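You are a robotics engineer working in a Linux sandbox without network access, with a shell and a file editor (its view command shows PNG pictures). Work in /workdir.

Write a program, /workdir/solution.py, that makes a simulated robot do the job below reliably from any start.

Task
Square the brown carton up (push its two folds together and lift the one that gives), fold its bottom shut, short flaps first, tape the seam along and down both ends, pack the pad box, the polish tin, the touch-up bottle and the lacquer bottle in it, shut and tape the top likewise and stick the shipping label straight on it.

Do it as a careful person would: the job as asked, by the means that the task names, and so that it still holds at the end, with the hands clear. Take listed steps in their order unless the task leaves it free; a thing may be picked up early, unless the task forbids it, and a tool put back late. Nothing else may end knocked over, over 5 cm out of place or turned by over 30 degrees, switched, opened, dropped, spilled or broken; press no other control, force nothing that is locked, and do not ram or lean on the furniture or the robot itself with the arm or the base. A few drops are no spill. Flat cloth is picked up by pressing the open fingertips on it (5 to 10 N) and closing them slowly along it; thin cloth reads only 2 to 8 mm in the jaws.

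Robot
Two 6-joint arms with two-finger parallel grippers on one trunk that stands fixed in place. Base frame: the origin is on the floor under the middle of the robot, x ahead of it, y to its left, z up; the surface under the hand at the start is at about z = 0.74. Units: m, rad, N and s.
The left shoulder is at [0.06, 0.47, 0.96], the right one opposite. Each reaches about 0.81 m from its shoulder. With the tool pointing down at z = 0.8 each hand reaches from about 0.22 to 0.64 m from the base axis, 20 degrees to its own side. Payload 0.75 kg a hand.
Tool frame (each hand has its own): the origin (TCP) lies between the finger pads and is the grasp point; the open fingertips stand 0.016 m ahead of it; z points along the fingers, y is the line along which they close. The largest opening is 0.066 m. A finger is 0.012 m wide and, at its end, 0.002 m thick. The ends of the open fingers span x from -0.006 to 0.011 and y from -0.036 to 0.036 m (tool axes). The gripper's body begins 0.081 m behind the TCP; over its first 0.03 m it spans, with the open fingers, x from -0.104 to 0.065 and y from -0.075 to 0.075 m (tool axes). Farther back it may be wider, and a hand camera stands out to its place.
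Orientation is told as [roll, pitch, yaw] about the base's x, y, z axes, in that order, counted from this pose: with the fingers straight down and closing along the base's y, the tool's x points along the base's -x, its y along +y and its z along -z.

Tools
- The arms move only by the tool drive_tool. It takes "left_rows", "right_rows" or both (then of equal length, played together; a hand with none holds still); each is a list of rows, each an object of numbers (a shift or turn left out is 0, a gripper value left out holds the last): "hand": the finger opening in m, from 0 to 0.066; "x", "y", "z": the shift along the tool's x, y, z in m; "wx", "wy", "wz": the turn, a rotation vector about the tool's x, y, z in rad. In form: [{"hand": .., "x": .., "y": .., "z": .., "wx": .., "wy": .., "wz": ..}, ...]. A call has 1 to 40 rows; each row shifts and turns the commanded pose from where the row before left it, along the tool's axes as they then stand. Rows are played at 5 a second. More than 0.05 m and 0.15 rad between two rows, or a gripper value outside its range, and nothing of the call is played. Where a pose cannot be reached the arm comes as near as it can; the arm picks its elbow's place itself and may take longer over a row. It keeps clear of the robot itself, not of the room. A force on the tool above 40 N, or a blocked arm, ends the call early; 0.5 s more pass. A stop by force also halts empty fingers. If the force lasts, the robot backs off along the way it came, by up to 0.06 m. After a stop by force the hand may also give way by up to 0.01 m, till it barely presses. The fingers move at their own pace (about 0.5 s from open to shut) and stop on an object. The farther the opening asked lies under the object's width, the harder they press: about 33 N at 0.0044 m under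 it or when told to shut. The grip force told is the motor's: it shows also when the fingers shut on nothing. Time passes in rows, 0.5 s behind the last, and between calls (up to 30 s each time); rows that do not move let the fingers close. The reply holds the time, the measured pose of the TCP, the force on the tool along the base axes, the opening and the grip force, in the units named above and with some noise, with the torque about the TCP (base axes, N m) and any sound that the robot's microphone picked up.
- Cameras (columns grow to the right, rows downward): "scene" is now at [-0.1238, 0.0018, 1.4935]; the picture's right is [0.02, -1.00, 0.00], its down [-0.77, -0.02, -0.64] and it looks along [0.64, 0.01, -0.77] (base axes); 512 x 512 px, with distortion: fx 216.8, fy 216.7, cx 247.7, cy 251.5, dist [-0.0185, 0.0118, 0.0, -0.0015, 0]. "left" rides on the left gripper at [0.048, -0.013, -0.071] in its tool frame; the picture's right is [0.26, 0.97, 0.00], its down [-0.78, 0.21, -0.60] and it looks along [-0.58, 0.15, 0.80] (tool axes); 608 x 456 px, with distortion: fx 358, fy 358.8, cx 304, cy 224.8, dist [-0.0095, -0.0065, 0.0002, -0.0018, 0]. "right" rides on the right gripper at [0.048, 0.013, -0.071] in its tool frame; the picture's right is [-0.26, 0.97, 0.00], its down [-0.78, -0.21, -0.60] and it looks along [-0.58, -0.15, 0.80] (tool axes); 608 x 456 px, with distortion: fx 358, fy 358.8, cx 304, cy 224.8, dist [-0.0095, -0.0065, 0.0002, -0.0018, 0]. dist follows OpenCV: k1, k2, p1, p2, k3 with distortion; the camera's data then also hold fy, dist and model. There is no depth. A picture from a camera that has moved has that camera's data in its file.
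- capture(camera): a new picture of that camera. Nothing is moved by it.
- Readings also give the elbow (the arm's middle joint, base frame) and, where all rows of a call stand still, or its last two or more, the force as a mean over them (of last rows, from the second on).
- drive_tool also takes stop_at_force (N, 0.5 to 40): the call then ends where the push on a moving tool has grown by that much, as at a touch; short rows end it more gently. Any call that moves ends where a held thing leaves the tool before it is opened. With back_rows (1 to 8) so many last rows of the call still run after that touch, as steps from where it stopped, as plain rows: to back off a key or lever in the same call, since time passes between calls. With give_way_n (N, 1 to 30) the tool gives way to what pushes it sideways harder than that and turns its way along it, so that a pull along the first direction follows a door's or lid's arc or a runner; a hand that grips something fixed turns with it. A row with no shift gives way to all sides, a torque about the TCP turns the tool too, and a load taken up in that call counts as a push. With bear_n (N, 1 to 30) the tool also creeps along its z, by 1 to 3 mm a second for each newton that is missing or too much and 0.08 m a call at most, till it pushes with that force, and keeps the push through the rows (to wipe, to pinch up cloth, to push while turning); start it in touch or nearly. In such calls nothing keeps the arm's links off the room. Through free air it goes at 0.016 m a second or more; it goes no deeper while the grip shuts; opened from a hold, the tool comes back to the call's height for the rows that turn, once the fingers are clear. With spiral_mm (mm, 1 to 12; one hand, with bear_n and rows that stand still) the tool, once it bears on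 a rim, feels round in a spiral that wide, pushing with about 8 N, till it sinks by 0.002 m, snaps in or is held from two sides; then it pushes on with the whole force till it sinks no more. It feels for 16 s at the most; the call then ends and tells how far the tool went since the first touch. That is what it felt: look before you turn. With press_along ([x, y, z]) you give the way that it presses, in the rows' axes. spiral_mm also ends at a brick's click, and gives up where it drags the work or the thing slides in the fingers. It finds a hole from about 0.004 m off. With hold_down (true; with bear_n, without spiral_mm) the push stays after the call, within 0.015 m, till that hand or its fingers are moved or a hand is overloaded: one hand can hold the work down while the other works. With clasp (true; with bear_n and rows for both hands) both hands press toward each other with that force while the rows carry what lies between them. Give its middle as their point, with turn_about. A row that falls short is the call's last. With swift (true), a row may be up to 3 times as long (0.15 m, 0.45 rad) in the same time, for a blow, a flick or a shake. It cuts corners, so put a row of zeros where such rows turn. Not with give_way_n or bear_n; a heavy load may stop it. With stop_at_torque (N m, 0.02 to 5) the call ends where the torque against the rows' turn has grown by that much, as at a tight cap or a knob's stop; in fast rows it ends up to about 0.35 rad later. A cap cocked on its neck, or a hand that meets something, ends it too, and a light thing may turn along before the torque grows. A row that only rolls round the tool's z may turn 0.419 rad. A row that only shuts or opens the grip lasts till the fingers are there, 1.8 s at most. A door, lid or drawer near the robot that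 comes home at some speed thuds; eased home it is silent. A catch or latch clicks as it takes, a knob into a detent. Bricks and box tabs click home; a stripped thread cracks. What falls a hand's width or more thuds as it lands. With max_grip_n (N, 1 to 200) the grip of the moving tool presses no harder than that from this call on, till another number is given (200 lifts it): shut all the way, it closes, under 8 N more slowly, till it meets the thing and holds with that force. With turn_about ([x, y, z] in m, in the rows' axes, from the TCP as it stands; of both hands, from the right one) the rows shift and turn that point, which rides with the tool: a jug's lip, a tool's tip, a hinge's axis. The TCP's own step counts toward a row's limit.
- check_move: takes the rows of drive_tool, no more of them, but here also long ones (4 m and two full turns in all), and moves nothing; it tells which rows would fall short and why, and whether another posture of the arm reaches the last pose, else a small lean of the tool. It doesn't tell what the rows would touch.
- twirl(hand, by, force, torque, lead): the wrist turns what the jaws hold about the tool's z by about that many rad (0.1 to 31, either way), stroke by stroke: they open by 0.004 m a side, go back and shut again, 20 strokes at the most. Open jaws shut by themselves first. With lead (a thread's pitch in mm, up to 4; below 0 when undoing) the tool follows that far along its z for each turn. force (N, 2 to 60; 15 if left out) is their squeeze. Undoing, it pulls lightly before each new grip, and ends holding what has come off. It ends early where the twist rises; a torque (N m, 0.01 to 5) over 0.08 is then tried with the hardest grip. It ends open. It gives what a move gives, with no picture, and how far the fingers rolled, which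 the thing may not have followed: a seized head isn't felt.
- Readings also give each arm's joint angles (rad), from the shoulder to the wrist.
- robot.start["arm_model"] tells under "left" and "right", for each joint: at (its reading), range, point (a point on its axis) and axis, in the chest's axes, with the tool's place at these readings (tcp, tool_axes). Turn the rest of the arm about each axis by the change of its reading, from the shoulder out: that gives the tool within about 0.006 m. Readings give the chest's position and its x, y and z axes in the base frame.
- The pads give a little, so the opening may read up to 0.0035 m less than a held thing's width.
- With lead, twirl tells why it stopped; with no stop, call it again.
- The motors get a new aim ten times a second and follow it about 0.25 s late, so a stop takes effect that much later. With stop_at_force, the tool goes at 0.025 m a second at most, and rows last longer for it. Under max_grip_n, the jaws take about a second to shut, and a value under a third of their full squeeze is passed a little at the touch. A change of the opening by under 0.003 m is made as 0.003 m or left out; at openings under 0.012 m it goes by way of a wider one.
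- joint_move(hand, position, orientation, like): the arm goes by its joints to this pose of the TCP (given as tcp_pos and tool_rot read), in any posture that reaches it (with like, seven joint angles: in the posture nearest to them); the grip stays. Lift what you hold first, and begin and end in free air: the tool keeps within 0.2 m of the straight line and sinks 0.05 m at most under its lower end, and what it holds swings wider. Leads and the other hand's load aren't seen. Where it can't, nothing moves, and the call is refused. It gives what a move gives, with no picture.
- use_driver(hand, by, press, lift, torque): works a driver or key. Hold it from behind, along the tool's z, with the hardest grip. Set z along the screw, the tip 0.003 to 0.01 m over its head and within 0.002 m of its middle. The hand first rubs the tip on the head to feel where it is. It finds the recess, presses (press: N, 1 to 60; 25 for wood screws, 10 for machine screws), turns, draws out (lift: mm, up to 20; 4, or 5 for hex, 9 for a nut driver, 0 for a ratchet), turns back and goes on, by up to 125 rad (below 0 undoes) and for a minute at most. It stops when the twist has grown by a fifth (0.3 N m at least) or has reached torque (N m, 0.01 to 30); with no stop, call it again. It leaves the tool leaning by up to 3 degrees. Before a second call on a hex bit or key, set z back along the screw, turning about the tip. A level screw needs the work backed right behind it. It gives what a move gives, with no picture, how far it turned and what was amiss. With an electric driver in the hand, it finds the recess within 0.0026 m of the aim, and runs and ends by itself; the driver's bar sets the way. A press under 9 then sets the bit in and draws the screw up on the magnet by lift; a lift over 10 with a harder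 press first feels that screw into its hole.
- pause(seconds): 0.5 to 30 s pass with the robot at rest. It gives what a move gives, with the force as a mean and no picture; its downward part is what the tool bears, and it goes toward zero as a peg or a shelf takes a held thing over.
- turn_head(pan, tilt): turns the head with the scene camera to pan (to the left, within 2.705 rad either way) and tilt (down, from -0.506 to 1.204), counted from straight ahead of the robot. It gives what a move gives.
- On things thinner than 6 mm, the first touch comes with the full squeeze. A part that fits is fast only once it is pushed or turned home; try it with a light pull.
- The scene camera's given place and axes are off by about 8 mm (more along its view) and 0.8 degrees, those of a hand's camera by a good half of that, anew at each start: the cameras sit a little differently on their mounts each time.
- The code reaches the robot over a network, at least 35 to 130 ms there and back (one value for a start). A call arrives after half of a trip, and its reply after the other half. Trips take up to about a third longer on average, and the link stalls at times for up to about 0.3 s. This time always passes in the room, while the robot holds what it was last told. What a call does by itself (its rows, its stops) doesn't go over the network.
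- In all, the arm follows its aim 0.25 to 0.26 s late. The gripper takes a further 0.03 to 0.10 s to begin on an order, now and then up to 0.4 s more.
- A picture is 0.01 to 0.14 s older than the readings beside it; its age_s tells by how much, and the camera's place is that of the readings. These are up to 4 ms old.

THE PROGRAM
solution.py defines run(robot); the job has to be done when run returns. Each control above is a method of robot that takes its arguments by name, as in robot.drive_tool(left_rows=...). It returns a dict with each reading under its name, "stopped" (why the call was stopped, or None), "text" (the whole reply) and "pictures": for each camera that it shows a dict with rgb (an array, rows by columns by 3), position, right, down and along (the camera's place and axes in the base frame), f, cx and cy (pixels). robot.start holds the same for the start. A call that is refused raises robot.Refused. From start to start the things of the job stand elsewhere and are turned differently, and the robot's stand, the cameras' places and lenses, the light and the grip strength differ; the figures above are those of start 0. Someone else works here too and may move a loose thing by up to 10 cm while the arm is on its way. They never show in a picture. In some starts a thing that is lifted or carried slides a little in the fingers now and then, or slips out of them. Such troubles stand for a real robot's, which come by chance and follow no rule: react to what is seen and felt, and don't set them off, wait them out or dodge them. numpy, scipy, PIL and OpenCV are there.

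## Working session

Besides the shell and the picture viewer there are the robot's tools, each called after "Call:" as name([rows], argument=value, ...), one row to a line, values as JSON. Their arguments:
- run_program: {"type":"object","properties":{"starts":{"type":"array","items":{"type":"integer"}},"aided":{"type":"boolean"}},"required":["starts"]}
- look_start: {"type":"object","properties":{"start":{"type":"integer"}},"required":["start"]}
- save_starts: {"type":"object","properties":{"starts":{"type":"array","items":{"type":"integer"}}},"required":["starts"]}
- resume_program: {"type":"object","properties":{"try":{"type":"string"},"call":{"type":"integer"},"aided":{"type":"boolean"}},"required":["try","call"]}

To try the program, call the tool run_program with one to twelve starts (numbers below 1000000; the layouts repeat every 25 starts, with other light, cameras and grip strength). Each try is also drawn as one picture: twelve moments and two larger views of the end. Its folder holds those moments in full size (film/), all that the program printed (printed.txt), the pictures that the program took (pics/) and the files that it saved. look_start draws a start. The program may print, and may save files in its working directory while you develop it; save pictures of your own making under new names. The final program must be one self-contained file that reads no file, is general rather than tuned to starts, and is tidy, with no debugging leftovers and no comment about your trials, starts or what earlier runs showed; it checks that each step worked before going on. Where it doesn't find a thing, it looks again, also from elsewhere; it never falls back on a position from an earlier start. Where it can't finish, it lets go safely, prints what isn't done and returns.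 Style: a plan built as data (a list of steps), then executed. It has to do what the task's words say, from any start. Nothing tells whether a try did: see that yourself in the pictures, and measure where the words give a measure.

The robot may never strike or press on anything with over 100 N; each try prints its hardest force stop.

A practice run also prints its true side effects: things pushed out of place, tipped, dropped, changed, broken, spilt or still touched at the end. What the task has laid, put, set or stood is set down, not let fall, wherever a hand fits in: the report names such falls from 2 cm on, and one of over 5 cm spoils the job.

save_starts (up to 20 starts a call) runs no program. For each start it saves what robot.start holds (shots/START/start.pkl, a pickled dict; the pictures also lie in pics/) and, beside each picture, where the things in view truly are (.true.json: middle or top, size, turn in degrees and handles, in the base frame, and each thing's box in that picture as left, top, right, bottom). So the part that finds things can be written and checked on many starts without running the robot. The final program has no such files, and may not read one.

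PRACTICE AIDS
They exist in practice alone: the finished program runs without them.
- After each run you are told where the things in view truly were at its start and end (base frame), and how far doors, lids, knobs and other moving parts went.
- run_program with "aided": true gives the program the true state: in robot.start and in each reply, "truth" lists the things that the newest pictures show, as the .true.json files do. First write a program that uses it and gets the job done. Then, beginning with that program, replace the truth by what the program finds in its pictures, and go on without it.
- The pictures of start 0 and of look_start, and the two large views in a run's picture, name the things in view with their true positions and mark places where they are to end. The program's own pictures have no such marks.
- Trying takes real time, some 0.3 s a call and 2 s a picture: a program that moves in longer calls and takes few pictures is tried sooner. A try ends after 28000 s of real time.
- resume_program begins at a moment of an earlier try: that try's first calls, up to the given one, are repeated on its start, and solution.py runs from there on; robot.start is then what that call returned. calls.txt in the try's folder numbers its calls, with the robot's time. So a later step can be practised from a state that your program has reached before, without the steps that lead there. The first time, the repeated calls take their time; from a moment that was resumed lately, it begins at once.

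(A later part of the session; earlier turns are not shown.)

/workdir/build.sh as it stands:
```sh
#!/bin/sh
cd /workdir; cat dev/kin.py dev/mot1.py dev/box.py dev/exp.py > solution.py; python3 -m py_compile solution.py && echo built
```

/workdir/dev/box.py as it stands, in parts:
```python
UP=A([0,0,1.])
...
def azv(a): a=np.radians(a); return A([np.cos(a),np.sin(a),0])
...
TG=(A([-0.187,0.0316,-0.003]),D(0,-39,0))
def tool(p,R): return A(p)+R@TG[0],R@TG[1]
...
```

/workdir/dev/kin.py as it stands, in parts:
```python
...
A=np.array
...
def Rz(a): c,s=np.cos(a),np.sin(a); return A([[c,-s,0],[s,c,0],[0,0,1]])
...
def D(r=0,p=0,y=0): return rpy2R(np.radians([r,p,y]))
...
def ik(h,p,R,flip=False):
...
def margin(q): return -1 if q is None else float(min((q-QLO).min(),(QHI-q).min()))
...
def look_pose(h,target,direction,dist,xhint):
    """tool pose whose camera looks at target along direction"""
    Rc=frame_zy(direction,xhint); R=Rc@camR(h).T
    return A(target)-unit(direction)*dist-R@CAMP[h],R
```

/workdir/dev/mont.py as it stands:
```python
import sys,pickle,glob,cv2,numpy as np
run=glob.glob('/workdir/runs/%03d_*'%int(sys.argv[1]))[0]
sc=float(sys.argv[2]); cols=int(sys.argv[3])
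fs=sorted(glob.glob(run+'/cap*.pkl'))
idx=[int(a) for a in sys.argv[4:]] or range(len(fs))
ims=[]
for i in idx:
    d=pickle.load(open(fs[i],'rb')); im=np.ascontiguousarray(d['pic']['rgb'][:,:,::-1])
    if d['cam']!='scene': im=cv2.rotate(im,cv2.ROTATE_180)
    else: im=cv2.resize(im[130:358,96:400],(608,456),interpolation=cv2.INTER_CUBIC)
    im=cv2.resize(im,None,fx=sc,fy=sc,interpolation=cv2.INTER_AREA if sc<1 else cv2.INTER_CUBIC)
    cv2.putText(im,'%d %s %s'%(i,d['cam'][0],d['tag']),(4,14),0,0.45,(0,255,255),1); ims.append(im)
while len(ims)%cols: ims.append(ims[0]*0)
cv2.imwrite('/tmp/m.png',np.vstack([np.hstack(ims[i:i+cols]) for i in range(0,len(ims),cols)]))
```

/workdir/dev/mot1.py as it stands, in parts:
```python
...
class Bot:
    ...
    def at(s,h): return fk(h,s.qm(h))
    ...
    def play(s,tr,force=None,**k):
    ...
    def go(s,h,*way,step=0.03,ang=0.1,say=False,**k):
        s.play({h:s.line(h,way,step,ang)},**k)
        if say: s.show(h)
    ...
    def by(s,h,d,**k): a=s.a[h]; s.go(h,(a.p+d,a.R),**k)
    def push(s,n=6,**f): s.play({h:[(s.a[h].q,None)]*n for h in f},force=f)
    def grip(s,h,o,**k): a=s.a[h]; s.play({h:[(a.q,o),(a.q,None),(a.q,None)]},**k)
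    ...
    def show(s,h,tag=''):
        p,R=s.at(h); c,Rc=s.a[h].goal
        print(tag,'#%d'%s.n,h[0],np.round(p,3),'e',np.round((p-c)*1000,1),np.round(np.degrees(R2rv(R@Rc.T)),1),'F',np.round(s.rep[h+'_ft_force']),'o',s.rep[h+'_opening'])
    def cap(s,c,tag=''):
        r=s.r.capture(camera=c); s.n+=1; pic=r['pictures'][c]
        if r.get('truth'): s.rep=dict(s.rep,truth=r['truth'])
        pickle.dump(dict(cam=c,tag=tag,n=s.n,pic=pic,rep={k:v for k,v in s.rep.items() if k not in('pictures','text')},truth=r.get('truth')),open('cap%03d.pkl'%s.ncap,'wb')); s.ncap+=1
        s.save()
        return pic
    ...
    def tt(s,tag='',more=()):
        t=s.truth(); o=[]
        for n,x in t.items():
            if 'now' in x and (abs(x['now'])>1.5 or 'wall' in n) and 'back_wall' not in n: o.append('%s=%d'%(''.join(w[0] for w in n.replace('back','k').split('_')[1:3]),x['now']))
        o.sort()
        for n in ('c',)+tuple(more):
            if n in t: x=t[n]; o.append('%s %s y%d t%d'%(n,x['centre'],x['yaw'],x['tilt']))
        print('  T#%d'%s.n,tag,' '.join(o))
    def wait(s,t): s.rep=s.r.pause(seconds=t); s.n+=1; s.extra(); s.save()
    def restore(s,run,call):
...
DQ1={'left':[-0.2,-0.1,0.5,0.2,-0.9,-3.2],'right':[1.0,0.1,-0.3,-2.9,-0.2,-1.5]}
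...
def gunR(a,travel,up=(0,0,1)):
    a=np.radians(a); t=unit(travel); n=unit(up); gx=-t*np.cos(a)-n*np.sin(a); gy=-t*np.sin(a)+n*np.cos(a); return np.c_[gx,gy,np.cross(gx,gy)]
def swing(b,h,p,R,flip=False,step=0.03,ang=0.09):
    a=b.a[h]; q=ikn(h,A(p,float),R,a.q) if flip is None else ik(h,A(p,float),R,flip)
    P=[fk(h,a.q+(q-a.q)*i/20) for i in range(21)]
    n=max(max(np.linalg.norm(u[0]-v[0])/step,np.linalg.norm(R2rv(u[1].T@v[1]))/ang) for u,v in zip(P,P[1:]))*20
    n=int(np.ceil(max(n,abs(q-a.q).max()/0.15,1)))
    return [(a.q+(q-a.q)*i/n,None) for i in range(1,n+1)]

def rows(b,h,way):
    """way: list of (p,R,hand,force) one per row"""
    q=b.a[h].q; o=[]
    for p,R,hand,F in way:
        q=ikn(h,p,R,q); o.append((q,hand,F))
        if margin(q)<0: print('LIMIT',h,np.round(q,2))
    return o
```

View /tmp/m.png

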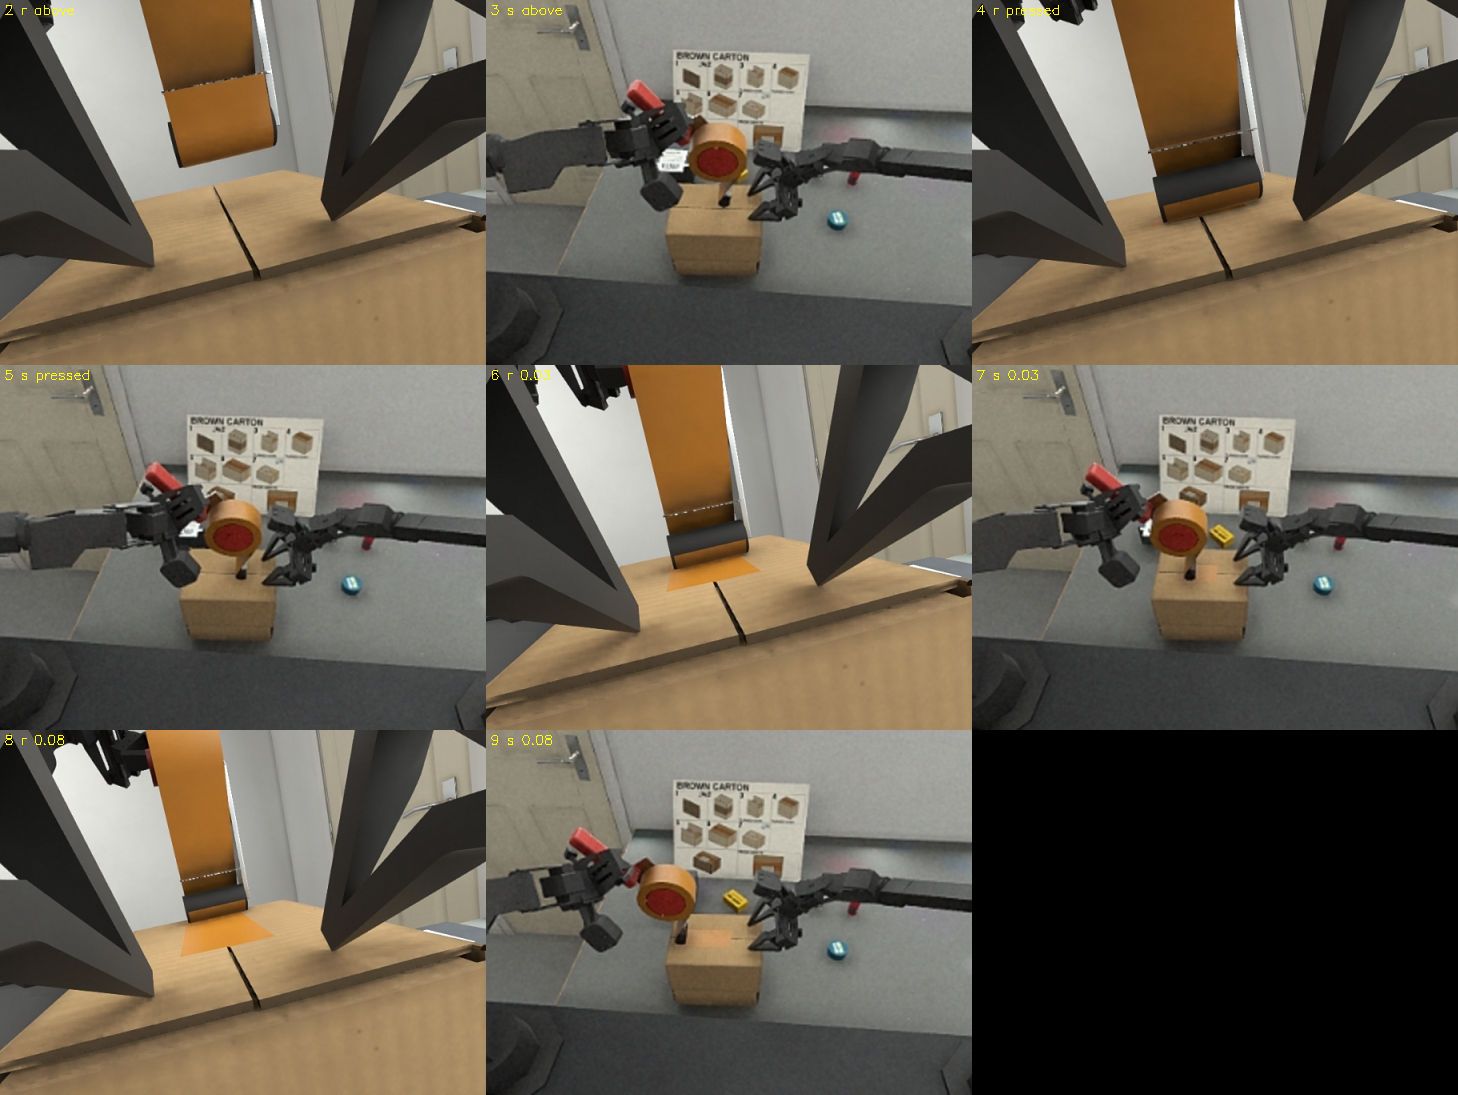

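```bash
cd /workdir; cat > /tmp/t1.py <<'E'
exec(open('dev/kin.py').read()+open('dev/mot1.py').read()+open('dev/box.py').read())
c=A([.328,.082,.9145]); t=azv(93)
for s,dz,a in [(0.08,0.012,55),(0.09,0.012,45),(0.103,0.012,35),(0.115,0,35),(0.115,-0.03,35),(0.115,-0.05,35),(0.115,-0.05,50),(0.115,-0.05,60),(0.115,-0.05,70)]:
    p,R=tool(c+t*s+UP*dz,gunR(a,t)); q=ik('left',p,R); print(s,dz,a,np.round(p,3),np.round(q,2),round(margin(q),2))
import pickle
d=pickle.load(open('runs/048_start1/cap009.pkl','rb'))
for x in d['truth']: print({k:v for k,v in x.items() if k not in('box',)})
E
python3 /tmp/t1.py | cut -c1-260
```

```text
0.08 0.012 55 [0.323 0.243 1.098] [ 1.   -0.54  2.27 -0.9   0.69 -1.29] 0.84
0.09 0.012 45 [0.321 0.282 1.081] [ 0.82 -0.7   2.46 -0.85  0.42 -1.27] 0.64
0.103 0.012 35 [0.319 0.32  1.06 ] [ 0.51 -0.81  2.65  0.17  0.11 -2.24] 0.46
0.115 0 35 [0.318 0.332 1.048] [ 0.42 -0.83  2.69  0.96  0.13 -3.06] -0.01
0.115 -0.03 35 [0.318 0.332 1.018] [ 0.42 -0.76  2.78  2.15  0.13  2.02] 0.33
0.115 -0.05 35 [0.318 0.332 0.998] [ 0.42 -0.7   2.83  2.61  0.21  1.55] 0.28
0.115 -0.05 50 [0.32  0.293 1.028] [ 0.8  -0.65  2.6  -1.14  0.36 -1.01] 0.51
0.115 -0.05 60 [0.322 0.263 1.042] [ 0.98 -0.53  2.43 -1.04  0.62 -1.17] 0.67
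0.115 -0.05 70 [0.323 0.231 1.051] [ 1.09 -0.38  2.26 -0.99  0.83 -1.29] 0.84
{'name': 'brown carton', 'centre': [0.257, 0.079, 0.861], 'size': [0.2, 0.101, 0.004], 'yaw': -88.0, 'tilt': 90, 'foot_top_z': [0.811, 0.912]}
{'name': 'pad box', 'centre': [0.604, 0.056, 0.754], 'size': [0.07, 0.042, 0.028], 'yaw': 46.0, 'tilt': 0, 'foot_top_z': [0.74, 0.768]}
{'name': 'brown carton inside', 'top': [0.328, 0.083, 0.906], 'size': [0.188, 0.128], 'yaw': -88.0}
{'name': 'polish tin', 'centre': [0.437, -0.235, 0.753], 'size': [0.052, 0.052, 0.026], 'yaw': 12.0, 'tilt': 0, 'foot_top_z': [0.74, 0.766]}
{'name': 'touch-up bottle', 'centre': [0.598, -0.302, 0.777], 'size': [0.03, 0.029, 0.074], 'yaw': -30.0, 'tilt': 0, 'foot_top_z': [0.74, 0.814]}
{'name': 'shipping label', 'centre': [0.576, 0.24, 0.815], 'size': [0.076, 0.09, 0.0], 'yaw': -90.0, 'tilt': 0, 'foot_top_z': [0.814, 0.816]}
{'name': 'brown carton right bottom flap', 'centre': [0.331, 0.016, 0.908], 'handles': [[0.308, 0.042, 0.908]], 'moves': 'turns', 'axis': [-1.0, -0.03, 0.0], 'pivot': [0.333, -0.02, 0.908], 'now': 90.0, 'shut_open': [90.0, 0.0]}
{'name': 'brown carton right wall', 'centre': [0.333, -0.02, 0.861], 'moves': 'turns', 'axis': [0.0, 0.0, 1.0], 'pivot': [0.263, -0.02, 0.861], 'now': 89.4, 'shut_open': [90.0, 0.0]}
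{'name': 'red tape gun', 'centre': [0.324, 0.2, 1.069], 'size': [0.307, 0.125, 0.058], 'yaw': -84.0, 'tilt': 91, 'foot_top_z': [0.908, 1.231], 'handles': [[0.318, 0.269, 1.135]]}
{'name': 'brown carton back bottom flap', 'centre': [0.364, 0.083, 0.912], 'handles': [[0.339, 0.049, 0.912]], 'moves': 'turns', 'axis': [0.04, -1.0, 0.0], 'pivot': [0.4, 0.084, 0.912], 'now': 90.3, 'shut_open': [90.0, 0.0]}
{'name': 'brown carton front bottom flap', 'centre': [0.292, 0.081, 0.912], 'handles': [[0.318, 0.114, 0.912]], 'moves': 'turns', 'axis': [-0.04, 1.0, 0.0], 'pivot': [0.257, 0.079, 0.912], 'now': 90.4, 'shut_open': [90.0, 0.0]}
{'name': 'brown carton back wall', 'centre': [0.4, 0.084, 0.861], 'moves': 'turns', 'axis': [0.0, 0.0, 1.0], 'pivot': [0.402, -0.016, 0.861], 'now': 90.6, 'shut_open': [90.0, 0.0]}
{'name': 'brown carton left bottom flap', 'centre': [0.325, 0.148, 0.908], 'handles': [[0.348, 0.121, 0.908]], 'moves': 'turns', 'axis': [1.0, 0.03, 0.0], 'pivot': [0.324, 0.184, 0.908], 'now': 90.0, 'shut_open': [90.0, 0.0]}
{'name': 'brown carton front top flap', 'centre': [0.257, 0.079, 0.775], 'handles': [[0.257, 0.079, 0.748]], 'moves': 'turns', 'axis': [0.04, -1.0, 0.0], 'pivot': [0.257, 0.079, 0.811], 'now': 0.4, 'shut_open': [90.0, 0.0]}
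{'name': 'brown carton left wall', 'centre': [0.324, 0.184, 0.861], 'moves': 'turns', 'axis': [0.0, 0.0, 1.0], 'pivot': [0.394, 0.184, 0.861], 'now': 89.4, 'shut_open': [90.0, 0.0]}
{'name': 'label feeder', 'centre': [0.614, 0.24, 0.777], 'size': [0.12, 0.118, 0.075], 'yaw': -90.0, 'tilt': 0, 'foot_top_z': [0.74, 0.815]}
```

```bash
cd /workdir; cat > dev/exp.py <<'E'
def run(robot):
    b=Bot(robot,DQ1); b.restore('048',156); c=A([.328,.083,.9145]); t=azv(92)
    def g(s,dz,a): return tool(c+t*s+UP*dz,gunR(a,t))
    def st(tag):
        p,R=b.at('left'); print(tag,'roller',np.round(p+R@b.L.fpt,4),end=' '); b.show('left'); b.cap('scene',tag); b.tt(tag,['red_tape_gun'])
    b.go('left',g(0.1,0.010,44),step=0.005); st('edge')
    b.play({'left':rows(b,'left',[(*g(0.1+0.014*np.sin(u),-0.003+0.013*np.cos(u),44),None,-6*(UP*np.cos(u)+t*np.sin(u))) for u in np.linspace(0,np.pi/2,7)[1:]])}); st('over')
    b.go('left',g(0.114,-0.03,44),step=0.005); st('-0.03')
    b.go('left',g(0.114,-0.05,44),step=0.005); st('-0.05')
    for a in (52,60,68):
        b.go('left',g(0.114,-0.05,a),ang=0.04); st('a%d'%a)
    b.push(left=[0,0,0]); b.go('left',g(0.14,-0.05,68),step=0.005); st('off'); b.go('left',g(0.15,0.08,60),step=0.015); st('up'); b.cap('right')
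    b.push(right=[0,0,0]); b.by('right',[0,0,0.06],step=0.01); b.cap('scene'); b.tt('free'); b.cap('right'); b.wait(10); b.cap('scene'); b.tt('free')
    for x in b.rep['truth']:
        if 'now' not in x: print(x)
E
./build.sh
```

```text
built
```

Call:
resume_program(try="048_start1", call=156, aided=true)

```text
start 1: the program ran to its end; ended at 473 s after 26 calls; force stops 0; side effects: parcel gun is still touched; picture: runs/049_start1/film.png
truly, at the start (base frame, m): brown carton middle [0.363, 0.145, 0.742], turned -90.0 degrees; pad box middle [0.604, 0.056, 0.754], turned 46.0 degrees; brown carton inside top [0.318, 0.145, 0.813], turned -90.0 degrees; polish tin middle [0.437, -0.235, 0.753], turned 12.0 degrees; touch-up bottle middle [0.598, -0.302, 0.777], turned -30.0 degrees; lacquer bottle middle [0.612, -0.198, 0.777], turned -174.0 degrees; shipping label middle [0.576, 0.24, 0.815], turned -90.0 degrees; brown carton back wall middle [0.363, 0.005, 0.751], turned to 178.0 degrees (shut 90.0, open 0.0); brown carton back bottom flap middle [0.277, 0.005, 0.751], turned to 0.0 degrees (shut 90.0, open 0.0); brown carton left bottom flap middle [0.28, 0.175, 0.748], turned to 0.0 degrees (shut 90.0, open 0.0); brown carton back top flap middle [0.449, 0.005, 0.751], turned to 0.0 degrees (shut 90.0, open 0.0); brown carton left wall middle [0.363, 0.175, 0.748], turned to 2.0 degrees (shut 90.0, open 0.0); brown carton front bottom flap middle [0.277, 0.145, 0.742], turned to 0.0 degrees (shut 90.0, open 0.0); brown carton left top flap middle [0.445, 0.175, 0.748], turned to 0.0 degrees (shut 90.0, open 0.0); brown carton front top flap middle [0.449, 0.145, 0.742], turned to 0.0 degrees (shut 90.0, open 0.0); red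 tape gun middle [0.406, 0.384, 0.769], turned 2.0 degrees
truly, at the end (base frame, m): brown carton middle [0.257, 0.08, 0.861], turned -88.0 degrees; pad box middle [0.604, 0.056, 0.754], turned 46.0 degrees; brown carton inside top [0.328, 0.083, 0.906], turned -88.0 degrees; polish tin middle [0.437, -0.235, 0.753], turned 12.0 degrees; touch-up bottle middle [0.598, -0.302, 0.777], turned -30.0 degrees; lacquer bottle middle [0.612, -0.198, 0.777], turned -174.0 degrees; shipping label middle [0.576, 0.24, 0.815], turned -90.0 degrees; red tape gun middle [0.319, 0.26, 1.138], turned -100.0 degrees; brown carton right bottom flap middle [0.331, 0.016, 0.908], turned to 90.3 degrees (shut 90.0, open 0.0); brown carton back bottom flap middle [0.364, 0.083, 0.912], turned to 90.4 degrees (shut 90.0, open 0.0); brown carton front bottom flap middle [0.292, 0.082, 0.912], turned to 90.4 degrees (shut 90.0, open 0.0); brown carton back wall middle [0.4, 0.085, 0.861], turned to 90.7 degrees (shut 90.0, open 0.0); brown carton left bottom flap middle [0.325, 0.149, 0.908], turned to 90.3 degrees (shut 90.0, open 0.0); brown carton front top flap middle [0.257, 0.08, 0.775], turned to 0.1 degrees (shut 90.0, open 0.0); label feeder middle [0.614, 0.24, 0.777], turned -90.0 degrees
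truly, parts that move: brown carton back wall turns from 90 (shut) to 0 (open) degrees: 178 at the start, 90.4 to 178 on the way, 90.7 at the end; brown carton back bottom flap turns from 90 (shut) to 0 (open) degrees: 0 at the start, 0 to 90.4 on the way, 90.4 at the end; brown carton left bottom flap turns from 90 (shut) to 0 (open) degrees: 0 at the start, 0 to 90.4 on the way, 90.3 at the end; brown carton back top flap turns from 90 (shut) to 0 (open) degrees: 0 at the start, 0 to 0 on the way, 0 at the end; brown carton left wall turns from 90 (shut) to 0 (open) degrees: 2 at the start, 2 to 2 on the way, 2 at the end; brown carton front bottom flap turns from 90 (shut) to 0 (open) degrees: 0 at the start, 0 to 90.4 on the way, 90.4 at the end; brown carton left top flap turns from 90 (shut) to 0 (open) degrees: 0 at the start, 0 to 0 on the way, 0 at the end; brown carton front top flap turns from 90 (shut) to 0 (open) degrees: 0 at the start, -0.3 to 0.6 on the way, 0.1 at the end
 0.079, 0.861] y-88 t90 red_tape_gun [0.323, 0.225, 1.042] y-88 t84
a60 roller [0.3259 0.1499 0.9001]  #167 l [0.325 0.25  1.061] e [  0.6 -13.1  18.9] [-11.4   1.5   4. ] F [-2.  6.  4.] o 0.025
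  T#168 a60 fb=90 kb=90 lb=90 rb=90 rw=89 c [0.257, 0.079, 0.861] y-88 t90 red_tape_gun [0.325, 0.201, 1.05] y-90 t82
   > 169 heard: rip
a68 roller [0.3302 0.1467 0.8991]  #169 l [0.329 0.226 1.072] e [  2.9 -12.2  21.8] [-12.1   0.5   4.5] F [-2.  8.  5.] o 0.0259
  T#170 a68 fb=90 kb=90 lb=90 rb=90 rw=89 c [0.257, 0.079, 0.861] y-88 t90 red_tape_gun [0.327, 0.179, 1.057] y-92 t80
off roller [0.3313 0.1896 0.8917]  #172 l [0.328 0.259 1.068] e [ 3.3 -4.5 18.4] [-9.1 -0.2  4.3] F [ 0. -7. 10.] o 0.0276
  T#173 off fb=90 kb=90 lb=90 rb=90 rw=89 c [0.256, 0.08, 0.861] y-88 t90 red_tape_gun [0.326, 0.212, 1.055] y-94 t76
   > 174 heard: snap
up roller [0.3275 0.2355 0.989 ]  #174 l [0.327 0.298 1.168] e [ 3.7 -1.1 -4.1] [1.2 0.  1. ] F [ 2. -2. -8.] o 0.0221
  T#175 up fb=90 kb=90 lb=90 rb=90 rw=89 c [0.257, 0.08, 0.861] y-88 t90 red_tape_gun [0.318, 0.259, 1.134] y-101 t85
  T#179 free fb=90 kb=90 lb=90 rb=90 rw=89 c [0.257, 0.08, 0.861] y-88 t90
  T#182 free fb=90 kb=90 lb=90 rb=90 c [0.257, 0.08, 0.861] y-88 t90
{'name': 'brown carton', 'centre': [0.257, 0.08, 0.861], 'size': [0.2, 0.101, 0.004], 'yaw': -88.0, 'tilt': 90, 'foot_top_z': [0.811, 0.912]}
{'name': 'pad box', 'centre': [0.604, 0.056, 0.754], 'size': [0.07, 0.042, 0.028], 'yaw': 46.0, 'tilt': 0, 'foot_top_z': [0.74, 0.768]}
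{'name': 'brown carton inside', 'top': [0.328, 0.083, 0.906], 'size': [0.188, 0.128], 'yaw': -88.0}
{'name': 'polish tin', 'centre': [0.437, -0.235, 0.753], 'size': [0.052, 0.052, 0.026], 'yaw': 12.0, 'tilt': 0, 'foot_top_z': [0.74, 0.766]}
{'name': 'touch-up bottle', 'centre': [0.598, -0.302, 0.777], 'size': [0.03, 0.029, 0.074], 'yaw': -30.0, 'tilt': 0, 'foot_top_z': [0.74, 0.814]}
{'name': 'lacquer bottle', 'centre': [0.612, -0.198, 0.777], 'size': [0.03, 0.029, 0.074], 'yaw': -174.0, 'tilt': 0, 'foot_top_z': [0.74, 0.814]}
{'name': 'shipping label', 'centre': [0.576, 0.24, 0.815], 'size': [0.076, 0.09, 0.0], 'yaw': -90.0, 'tilt': 0, 'foot_top_z': [0.814, 0.816]}
{'name': 'red tape gun', 'centre': [0.319, 0.26, 1.138], 'size': [0.307, 0.125, 0.058], 'yaw': -100.0, 'tilt': 85, 'foot_top_z': [0.971, 1.305], 'handles': [[0.325, 0.318, 1.213]]}
{'name': 'label feeder', 'centre': [0.614, 0.24, 0.777], 'size': [0.12, 0.118, 0.075], 'yaw': -90.0, 'tilt': 0, 'foot_top_z': [0.74, 0.815]}
```

```bash
cd /workdir; head -24 runs/049_start1/printed.txt | cut -c1-200; python3 dev/mont.py 49 0.6 4
```

```text
   > 157 heard: rip
edge roller [0.3279 0.1836 0.9229]  #157 l [0.326 0.296 1.076] e [ 2.4  0.2 -1.3] [0.2 0.4 1. ] F [ 3. -6.  5.] o 0.0218
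  T#158 edge fb=90 kb=90 lb=90 rb=90 rw=89 c [0.257, 0.079, 0.861] y-88 t90 red_tape_gun [0.326, 0.248, 1.059] y-86 t90
over roller [0.3224 0.179  0.9238]  #159 l [0.323 0.301 1.069] e [-0.5 -8.2  4.6] [-3.8  0.9  0.6] F [ 3. -0.  0.] o 0.0216
  T#160 over fb=90 kb=90 lb=90 rb=90 rw=89 c [0.257, 0.079, 0.861] y-88 t90 red_tape_gun [0.322, 0.253, 1.054] y-87 t90
   > 161 heard: rip
-0.03 roller [0.3234 0.1635 0.9193]  #161 l [0.324 0.298 1.053] e [  0.6 -11.1  15.5] [-8.9  1.8  1.5] F [-3. -2.  7.] o 0.0221
  T#162 -0.03 fb=90 kb=90 lb=90 rb=90 rw=89 c [0.257, 0.079, 0.861] y-88 t90 red_tape_gun [0.324, 0.249, 1.044] y-87 t89
   > 163 heard: rip
-0.05 roller [0.3205 0.1609 0.9018]  #163 l [0.323 0.299 1.032] e [ -0.3 -10.6  14.8] [-10.3   3.3   2.3] F [1. 0. 5.] o 0.0242
  T#164 -0.05 fb=90 kb=90 lb=90 rb=90 rw=89 c [0.257, 0.079, 0.861] y-88 t90 red_tape_gun [0.324, 0.249, 1.03] y-88 t84
   > 165 heard: rip
a52 roller [0.3222 0.1553 0.9012]  #165 l [0.323 0.275 1.048] e [ -0.6 -11.9  16.9] [-10.8   2.3   2.8] F [-3.  6.  2.] o 0.0245
  T#166 a52 fb=90 kb=90 lb=90 rb=90 rw=89 c [0.257, 0.079, 0.861] y-88 t90 red_tape_gun [0.323, 0.225, 1.042] y-88 t84
a60 roller [0.3259 0.1499 0.9001]  #167 l [0.325 0.25  1.061] e [  0.6 -13.1  18.9] [-11.4   1.5   4. ] F [-2.  6.  4.] o 0.025
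  T#168 a60 fb=90 kb=90 lb=90 rb=90 rw=89 c [0.257, 0.079, 0.861] y-88 t90 red_tape_gun [0.325, 0.201, 1.05] y-90 t82
   > 169 heard: rip
a68 roller [0.3302 0.1467 0.8991]  #169 l [0.329 0.226 1.072] e [  2.9 -12.2  21.8] [-12.1   0.5   4.5] F [-2.  8.  5.] o 0.0259
  T#170 a68 fb=90 kb=90 lb=90 rb=90 rw=89 c [0.257, 0.079, 0.861] y-88 t90 red_tape_gun [0.327, 0.179, 1.057] y-92 t80
off roller [0.3313 0.1896 0.8917]  #172 l [0.328 0.259 1.068] e [ 3.3 -4.5 18.4] [-9.1 -0.2  4.3] F [ 0. -7. 10.] o 0.0276
  T#173 off fb=90 kb=90 lb=90 rb=90 rw=89 c [0.256, 0.08, 0.861] y-88 t90 red_tape_gun [0.326, 0.212, 1.055] y-94 t76
   > 174 heard: snap
up roller [0.3275 0.2355 0.989 ]  #174 l [0.327 0.298 1.168] e [ 3.7 -1.1 -4.1] [1.2 0.  1. ] F [ 2. -2. -8.] o 0.0221
  T#175 up fb=90 kb=90 lb=90 rb=90 rw=89 c [0.257, 0.08, 0.861] y-88 t90 red_tape_gun [0.318, 0.259, 1.134] y-101 t85
```

View /tmp/m.png

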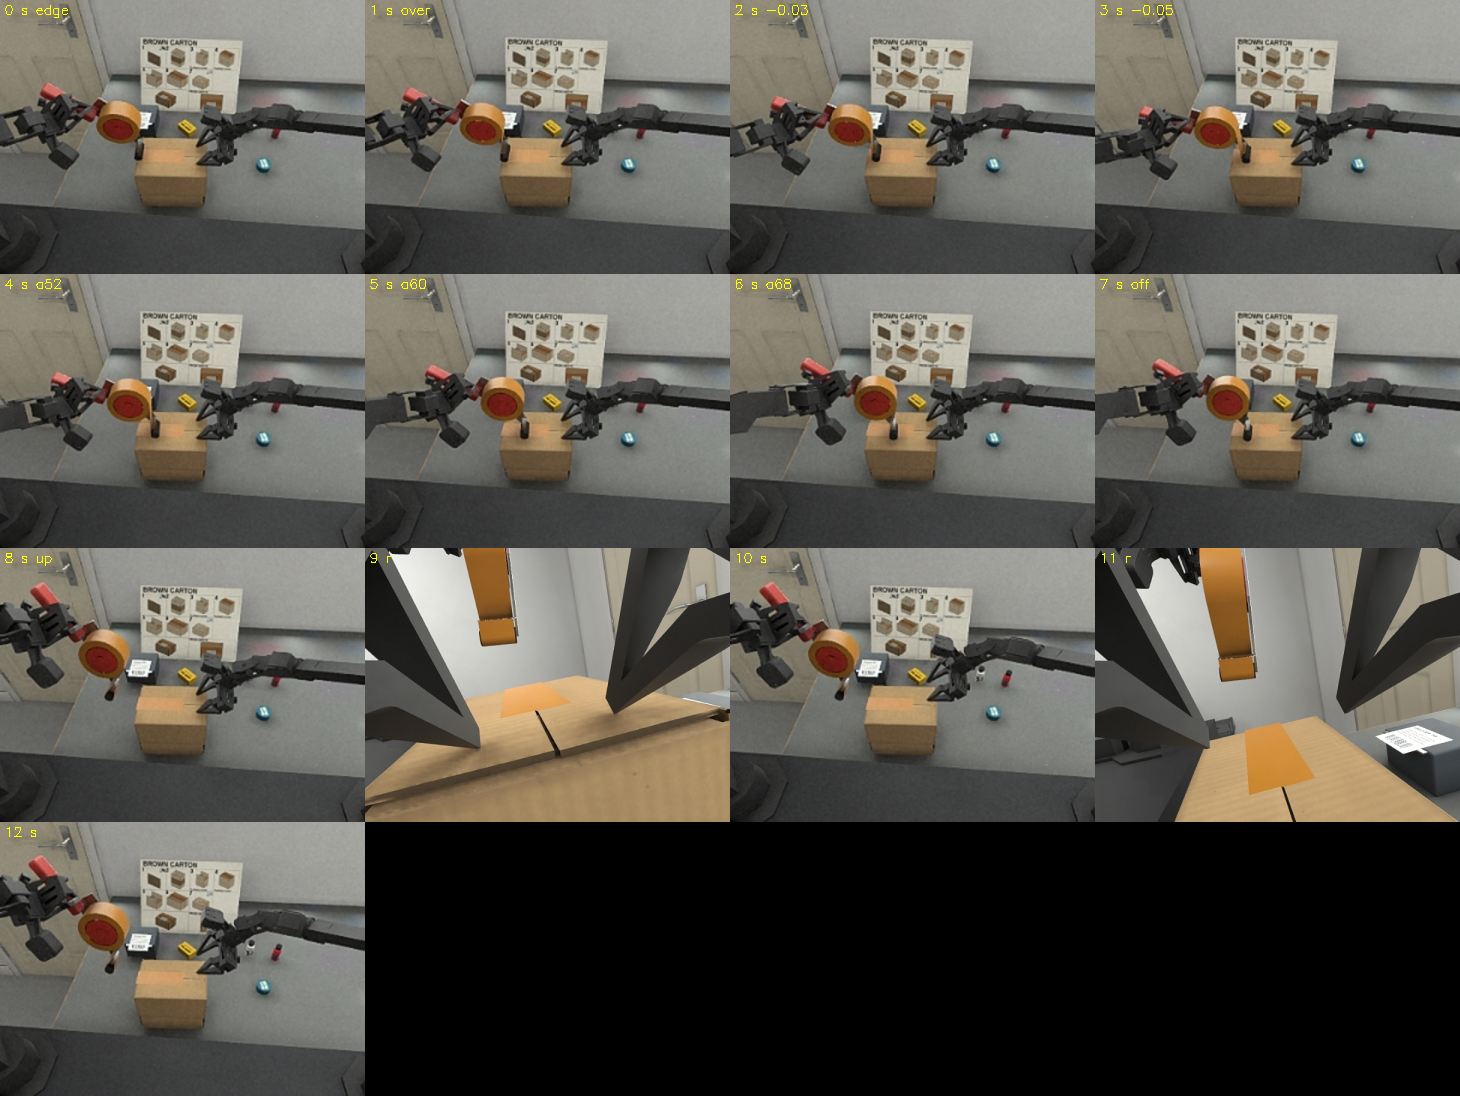

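```bash
cd /workdir; ls runs/049_start1/film; python3 -c "
import cv2,glob
for f in sorted(glob.glob('runs/049_start1/film/*'))[-3:]: print(f,cv2.imread(f).shape)
print(cv2.imread('runs/049_start1/film.png').shape)"
```

```text
00_406s.png
01_428s.png
02_441s.png
03_443s.png
04_445s.png
05_447s.png
06_450s.png
07_452s.png
08_456s.png
09_458s.png
10_473s.png
11_473s.png
runs/049_start1/film/09_458s.png (400, 640, 3)
runs/049_start1/film/10_473s.png (400, 640, 3)
runs/049_start1/film/11_473s.png (400, 640, 3)
(1000, 1280, 3)
```

View /workdir/runs/049_start1/film.png

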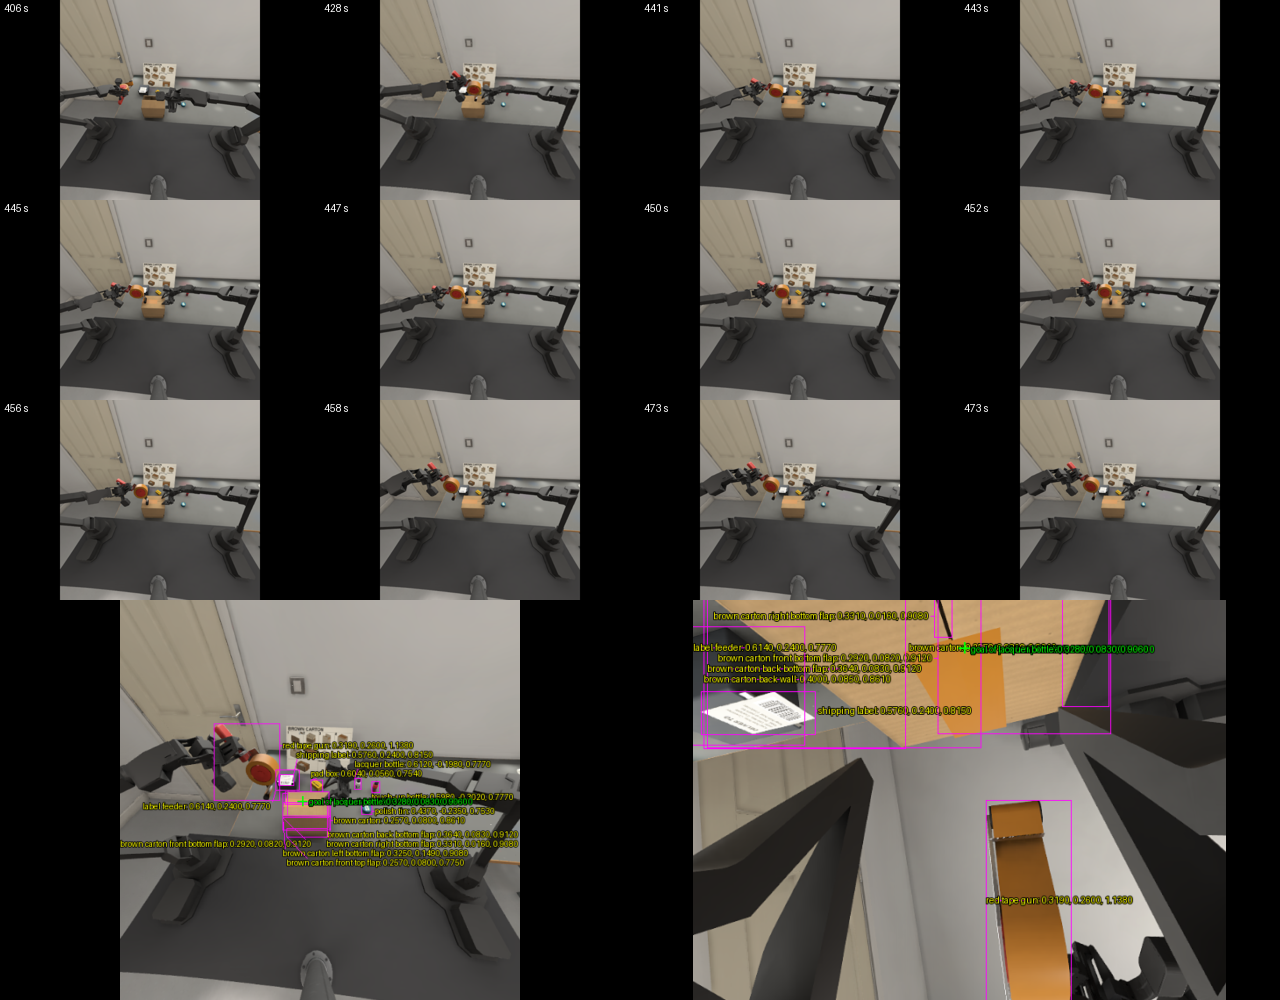

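```bash
cd /workdir
cat > dev/exp.py <<'E'
def put_gun(b):
    G=Rz(np.radians(2)); o=A([0.406,0.384,0.769])-G@[-.1415,.0505,0]; p,R=tool(o,G)
    b.play({'left':swing(b,'left',p+[0,0,0.25],R)}); b.go('left',(p+[0,0,0.03],R),step=0.02); b.cap('scene'); b.tt('above',['red_tape_gun'])
    p1,R1=o+G@TG[0],G@D(0,-30,0)
    b.go('left',(p+[0,0,0.003],R),step=0.005); b.L.load=None; b.go('left',(p1,R1),step=0.005,ang=0.04); b.grip('left',0.05); b.by('left',[0,0,0.12],step=0.015); b.cap('scene'); b.tt('put',['red_tape_gun']); b.L.fpt=np.zeros(3)
def run(robot):
    b=Bot(robot,DQ1); b.restore('049',158); c=A([.328,.083,.9145]); t=azv(92)
    def g(s,dz,a): return tool(c+t*s+UP*dz,gunR(a,t))
    def st(tag):
        p,R=b.at('left'); print(tag,'roller',np.round(p+R@b.L.fpt,4),end=' '); b.show('left'); b.cap('right',tag); b.tt(tag,['red_tape_gun'])
    b.go('left',g(0.125,0.008,44),step=0.004,force={'left':t*2}); st('beyond')
    b.go('left',g(0.125,-0.02,44),step=0.004,force={'left':-UP*2}); st('-0.02')
    b.go('left',g(0.115,-0.02,44),step=0.004,force={'left':-UP*2-t*4}); st('press')
    b.go('left',g(0.115,-0.045,44),step=0.004); st('-0.045')
    for a in (52,60,68):
        b.go('left',g(0.115,-0.045,a),ang=0.04); st('a%d'%a)
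    b.push(left=[0,0,0]); b.go('left',g(0.14,-0.045,68),step=0.005); st('off'); b.go('left',g(0.16,0.08,60),step=0.015); st('up')
    b.go('left',g(0.16,0.12,60),step=0.015)
    put_gun(b)
    b.play({'left':swing(b,'left',*look_pose('left',c+t*0.1-0.04*UP,[0.1,-1,-1.0],0.2,[0,-1,1]))}); b.cap('left')
E
./build.sh; cat > /tmp/t1.py <<'E'
exec(open('dev/kin.py').read()+open('dev/mot1.py').read()+open('dev/box.py').read())
c=A([.328,.082,.9145]); t=azv(93)
for hint in ([0,-1,1],[0,1,-1]):
  p,R=look_pose('left',c+t*0.1-0.04*UP,[0.1,-1,-1.0],0.2,hint); q=ik('left',p,R); print(np.round(p,3),np.round(R,2),np.round(q,2),margin(q))
E
python3 /tmp/t1.py
```

```text
built
[0.315 0.264 0.953] [[ 0.21  0.97  0.06]
 [ 0.97 -0.2  -0.14]
 [-0.12  0.09 -0.99]] [ 0.63 -0.12  2.08  0.09  1.05 -1.19] 1.0248116482295675
[0.314 0.26  0.956] [[-0.3  -0.95  0.05]
 [-0.15 -0.01 -0.99]
 [ 0.94 -0.3  -0.14]] [0.05 0.14 2.51 1.6  1.4  0.19] 0.6011158219936914
```

Call:
resume_program(try="049_start1", call=158, aided=true)

```text
start 1: the program ran to its end; ended at 485 s after 30 calls; force stops 0; side effects: parcel back bottom is still touched; parcel front bottom is still touched; picture: runs/050_start1/film.png
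truly, at the start (base frame, m): brown carton middle [0.363, 0.145, 0.742], turned -90.0 degrees; pad box middle [0.604, 0.056, 0.754], turned 46.0 degrees; brown carton inside top [0.318, 0.145, 0.813], turned -90.0 degrees; polish tin middle [0.437, -0.235, 0.753], turned 12.0 degrees; touch-up bottle middle [0.598, -0.302, 0.777], turned -30.0 degrees; lacquer bottle middle [0.612, -0.198, 0.777], turned -174.0 degrees; shipping label middle [0.576, 0.24, 0.815], turned -90.0 degrees; brown carton back wall middle [0.363, 0.005, 0.751], turned to 178.0 degrees (shut 90.0, open 0.0); brown carton back bottom flap middle [0.277, 0.005, 0.751], turned to 0.0 degrees (shut 90.0, open 0.0); brown carton left bottom flap middle [0.28, 0.175, 0.748], turned to 0.0 degrees (shut 90.0, open 0.0); brown carton back top flap middle [0.449, 0.005, 0.751], turned to 0.0 degrees (shut 90.0, open 0.0); brown carton left wall middle [0.363, 0.175, 0.748], turned to 2.0 degrees (shut 90.0, open 0.0); brown carton front bottom flap middle [0.277, 0.145, 0.742], turned to 0.0 degrees (shut 90.0, open 0.0); brown carton left top flap middle [0.445, 0.175, 0.748], turned to 0.0 degrees (shut 90.0, open 0.0); brown carton front top flap middle [0.449, 0.145, 0.742], turned to 0.0 degrees (shut 90.0, open 0.0); red tape gun middle [0.406, 0.384, 0.769], turned 2.0 degrees
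truly, at the end (base frame, m): brown carton middle [0.257, 0.08, 0.861], turned -88.0 degrees; pad box middle [0.604, 0.056, 0.754], turned 46.0 degrees; brown carton inside top [0.328, 0.083, 0.906], turned -88.0 degrees; polish tin middle [0.437, -0.235, 0.753], turned 12.0 degrees; touch-up bottle middle [0.598, -0.302, 0.777], turned -30.0 degrees; shipping label middle [0.576, 0.24, 0.815], turned -90.0 degrees; brown carton right bottom flap middle [0.332, 0.016, 0.908], turned to 90.0 degrees (shut 90.0, open 0.0); brown carton right wall middle [0.333, -0.02, 0.861], turned to 89.3 degrees (shut 90.0, open 0.0); brown carton back bottom flap middle [0.365, 0.083, 0.912], turned to 90.3 degrees (shut 90.0, open 0.0); brown carton front bottom flap middle [0.292, 0.081, 0.912], turned to 90.3 degrees (shut 90.0, open 0.0); brown carton left wall middle [0.324, 0.184, 0.861], turned to 89.3 degrees (shut 90.0, open 0.0); brown carton left bottom flap middle [0.325, 0.148, 0.908], turned to 90.0 degrees (shut 90.0, open 0.0); brown carton back wall middle [0.4, 0.084, 0.861], turned to 90.7 degrees (shut 90.0, open 0.0); brown carton back top flap middle [0.399, 0.084, 0.775], turned to 2.2 degrees (shut 90.0, open 0.0); brown carton front top flap middle [0.257, 0.08, 0.775], turned to 0.1 degrees (shut 90.0, open 0.0); brown carton left top flap middle [0.324, 0.184, 0.779], turned to 0.0 degrees (shut 90.0, open 0.0)
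truly, parts that move: brown carton back wall turns from 90 (shut) to 0 (open) degrees: 178 at the start, 90.6 to 178 on the way, 90.7 at the end; brown carton back bottom flap turns from 90 (shut) to 0 (open) degrees: 0 at the start, 0 to 90.3 on the way, 90.3 at the end; brown carton left bottom flap turns from 90 (shut) to 0 (open) degrees: 0 at the start, 0 to 90 on the way, 90 at the end; brown carton back top flap turns from 90 (shut) to 0 (open) degrees: 0 at the start, 0 to 2.2 on the way, 2.2 at the end; brown carton left wall turns from 90 (shut) to 0 (open) degrees: 2 at the start, 2 to 89.4 on the way, 89.3 at the end; brown carton front bottom flap turns from 90 (shut) to 0 (open) degrees: 0 at the start, 0 to 90.4 on the way, 90.3 at the end; brown carton left top flap turns from 90 (shut) to 0 (open) degrees: 0 at the start, 0 to 0 on the way, 0 at the end; brown carton front top flap turns from 90 (shut) to 0 (open) degrees: 0 at the start, 0 to 0.4 on the way, 0.1 at the end
beyond roller [0.3281 0.2165 0.9124]  #159 l [0.326 0.323 1.07 ] e [ 3.7  2.3 -5.6] [ 2.3 -0.1  0.2] F [ 7. -5. -1.] o 0.0216
  T#160 beyond fb=90 kb=90 lw=89 rb=90 rw=89 c [0.257, 0.079, 0.861] y-88 t90 red_tape_gun [0.326, 0.276, 1.05] y-87 t91
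-0.02 roller [0.3265 0.2156 0.8863]  #161 l [0.325 0.323 1.043] e [ 2.6  2.  -4.2] [ 2.1 -0.2 -0.1] F [-2.  1.  2.] o 0.0216
  T#162 -0.02 fb=90 kb=90 lw=89 rb=90 rw=89 c [0.257, 0.079, 0.861] y-88 t90 red_tape_gun [0.325, 0.276, 1.023] y-87 t91
   > 163 heard: rip
press roller [0.3226 0.1973 0.8895]  #163 l [0.323 0.309 1.043] e [-0.2 -1.9 -4.1] [ 0.5  0.2 -0.3] F [-4.  6. -9.] o 0.0216
  T#164 press fb=90 kb=90 lw=89 rb=90 rw=89 c [0.257, 0.079, 0.861] y-88 t90 red_tape_gun [0.322, 0.262, 1.024] y-88 t90
-0.045 roller [0.321  0.1964 0.8661]  #165 l [0.322 0.307 1.02 ] e [-1.4 -3.2 -2.2] [ 0.6 -0.1 -1. ] F [-2. -1.  1.] o 0.0216
  T#166 -0.045 fb=90 kb=90 lw=89 rb=90 rw=89 c [0.257, 0.079, 0.861] y-88 t90 red_tape_gun [0.32, 0.261, 1.0] y-88 t91
   > 167 heard: snap
a52 roller [0.3237 0.1973 0.8656]  #167 l [0.325 0.287 1.033] e [ 1.  -1.1 -3.6] [ 0.2  0.4 -0.1] F [-4. 10. -8.] o 0.0218
  T#168 a52 fb=90 kb=90 lw=89 rb=90 rw=89 c [0.257, 0.079, 0.861] y-88 t90 red_tape_gun [0.323, 0.243, 1.007] y-88 t90
a60 roller [0.3267 0.1982 0.8665]  #169 l [0.328 0.263 1.045] e [ 2.9 -0.8 -2.6] [0.3 0.1 0.2] F [-3. 11. -8.] o 0.0218
  T#170 a60 fb=90 kb=90 lw=89 rb=90 rw=89 c [0.257, 0.079, 0.861] y-88 t90 red_tape_gun [0.326, 0.225, 1.012] y-88 t90
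a68 roller [0.3304 0.1998 0.87  ]  #171 l [0.33  0.241 1.055] e [4.5 2.1 0.4] [-0.1 -0.5  0.5] F [-2. 13. -4.] o 0.0221
  T#172 a68 fb=90 kb=90 lw=89 rb=90 rw=89 c [0.257, 0.079, 0.861] y-88 t90 red_tape_gun [0.328, 0.207, 1.018] y-88 t90
off roller [0.3277 0.2256 0.8678]  #174 l [0.329 0.264 1.054] e [ 3.9  0.3 -1.2] [ 0.7 -0.2  0.3] F [  4. -10.  -2.] o 0.0221
  T#175 off fb=90 kb=90 lw=89 rb=90 rw=89 c [0.257, 0.08, 0.861] y-88 t90 red_tape_gun [0.326, 0.231, 1.016] y-89 t90
up roller [0.3262 0.2463 0.9895]  #176 l [0.326 0.309 1.169] e [ 3.2 -0.3 -3.7] [1.2 0.2 1. ] F [ 2. -3. -9.] o 0.0221
  T#177 up fb=90 kb=90 lw=89 rb=90 rw=89 c [0.257, 0.08, 0.861] y-88 t90 red_tape_gun [0.324, 0.272, 1.136] y-88 t90
  T#181 above fb=90 kb=90 lw=89 rb=90 rw=89 c [0.257, 0.08, 0.861] y-88 t90 red_tape_gun [0.409, 0.384, 0.792] y1 t4
  T#186 put fb=90 kb=90 lw=89 rb=90 rw=89 c [0.257, 0.08, 0.861] y-88 t90 red_tape_gun [0.407, 0.381, 0.769] y1 t0
```

```bash
cd /workdir; head -14 runs/050_start1/printed.txt | cut -c1-200; python3 dev/mont.py 50 0.6 4
```

```text
beyond roller [0.3281 0.2165 0.9124]  #159 l [0.326 0.323 1.07 ] e [ 3.7  2.3 -5.6] [ 2.3 -0.1  0.2] F [ 7. -5. -1.] o 0.0216
  T#160 beyond fb=90 kb=90 lw=89 rb=90 rw=89 c [0.257, 0.079, 0.861] y-88 t90 red_tape_gun [0.326, 0.276, 1.05] y-87 t91
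-0.02 roller [0.3265 0.2156 0.8863]  #161 l [0.325 0.323 1.043] e [ 2.6  2.  -4.2] [ 2.1 -0.2 -0.1] F [-2.  1.  2.] o 0.0216
  T#162 -0.02 fb=90 kb=90 lw=89 rb=90 rw=89 c [0.257, 0.079, 0.861] y-88 t90 red_tape_gun [0.325, 0.276, 1.023] y-87 t91
   > 163 heard: rip
press roller [0.3226 0.1973 0.8895]  #163 l [0.323 0.309 1.043] e [-0.2 -1.9 -4.1] [ 0.5  0.2 -0.3] F [-4.  6. -9.] o 0.0216
  T#164 press fb=90 kb=90 lw=89 rb=90 rw=89 c [0.257, 0.079, 0.861] y-88 t90 red_tape_gun [0.322, 0.262, 1.024] y-88 t90
-0.045 roller [0.321  0.1964 0.8661]  #165 l [0.322 0.307 1.02 ] e [-1.4 -3.2 -2.2] [ 0.6 -0.1 -1. ] F [-2. -1.  1.] o 0.0216
  T#166 -0.045 fb=90 kb=90 lw=89 rb=90 rw=89 c [0.257, 0.079, 0.861] y-88 t90 red_tape_gun [0.32, 0.261, 1.0] y-88 t91
   > 167 heard: snap
a52 roller [0.3237 0.1973 0.8656]  #167 l [0.325 0.287 1.033] e [ 1.  -1.1 -3.6] [ 0.2  0.4 -0.1] F [-4. 10. -8.] o 0.0218
  T#168 a52 fb=90 kb=90 lw=89 rb=90 rw=89 c [0.257, 0.079, 0.861] y-88 t90 red_tape_gun [0.323, 0.243, 1.007] y-88 t90
a60 roller [0.3267 0.1982 0.8665]  #169 l [0.328 0.263 1.045] e [ 2.9 -0.8 -2.6] [0.3 0.1 0.2] F [-3. 11. -8.] o 0.0218
  T#170 a60 fb=90 kb=90 lw=89 rb=90 rw=89 c [0.257, 0.079, 0.861] y-88 t90 red_tape_gun [0.326, 0.225, 1.012] y-88 t90
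```

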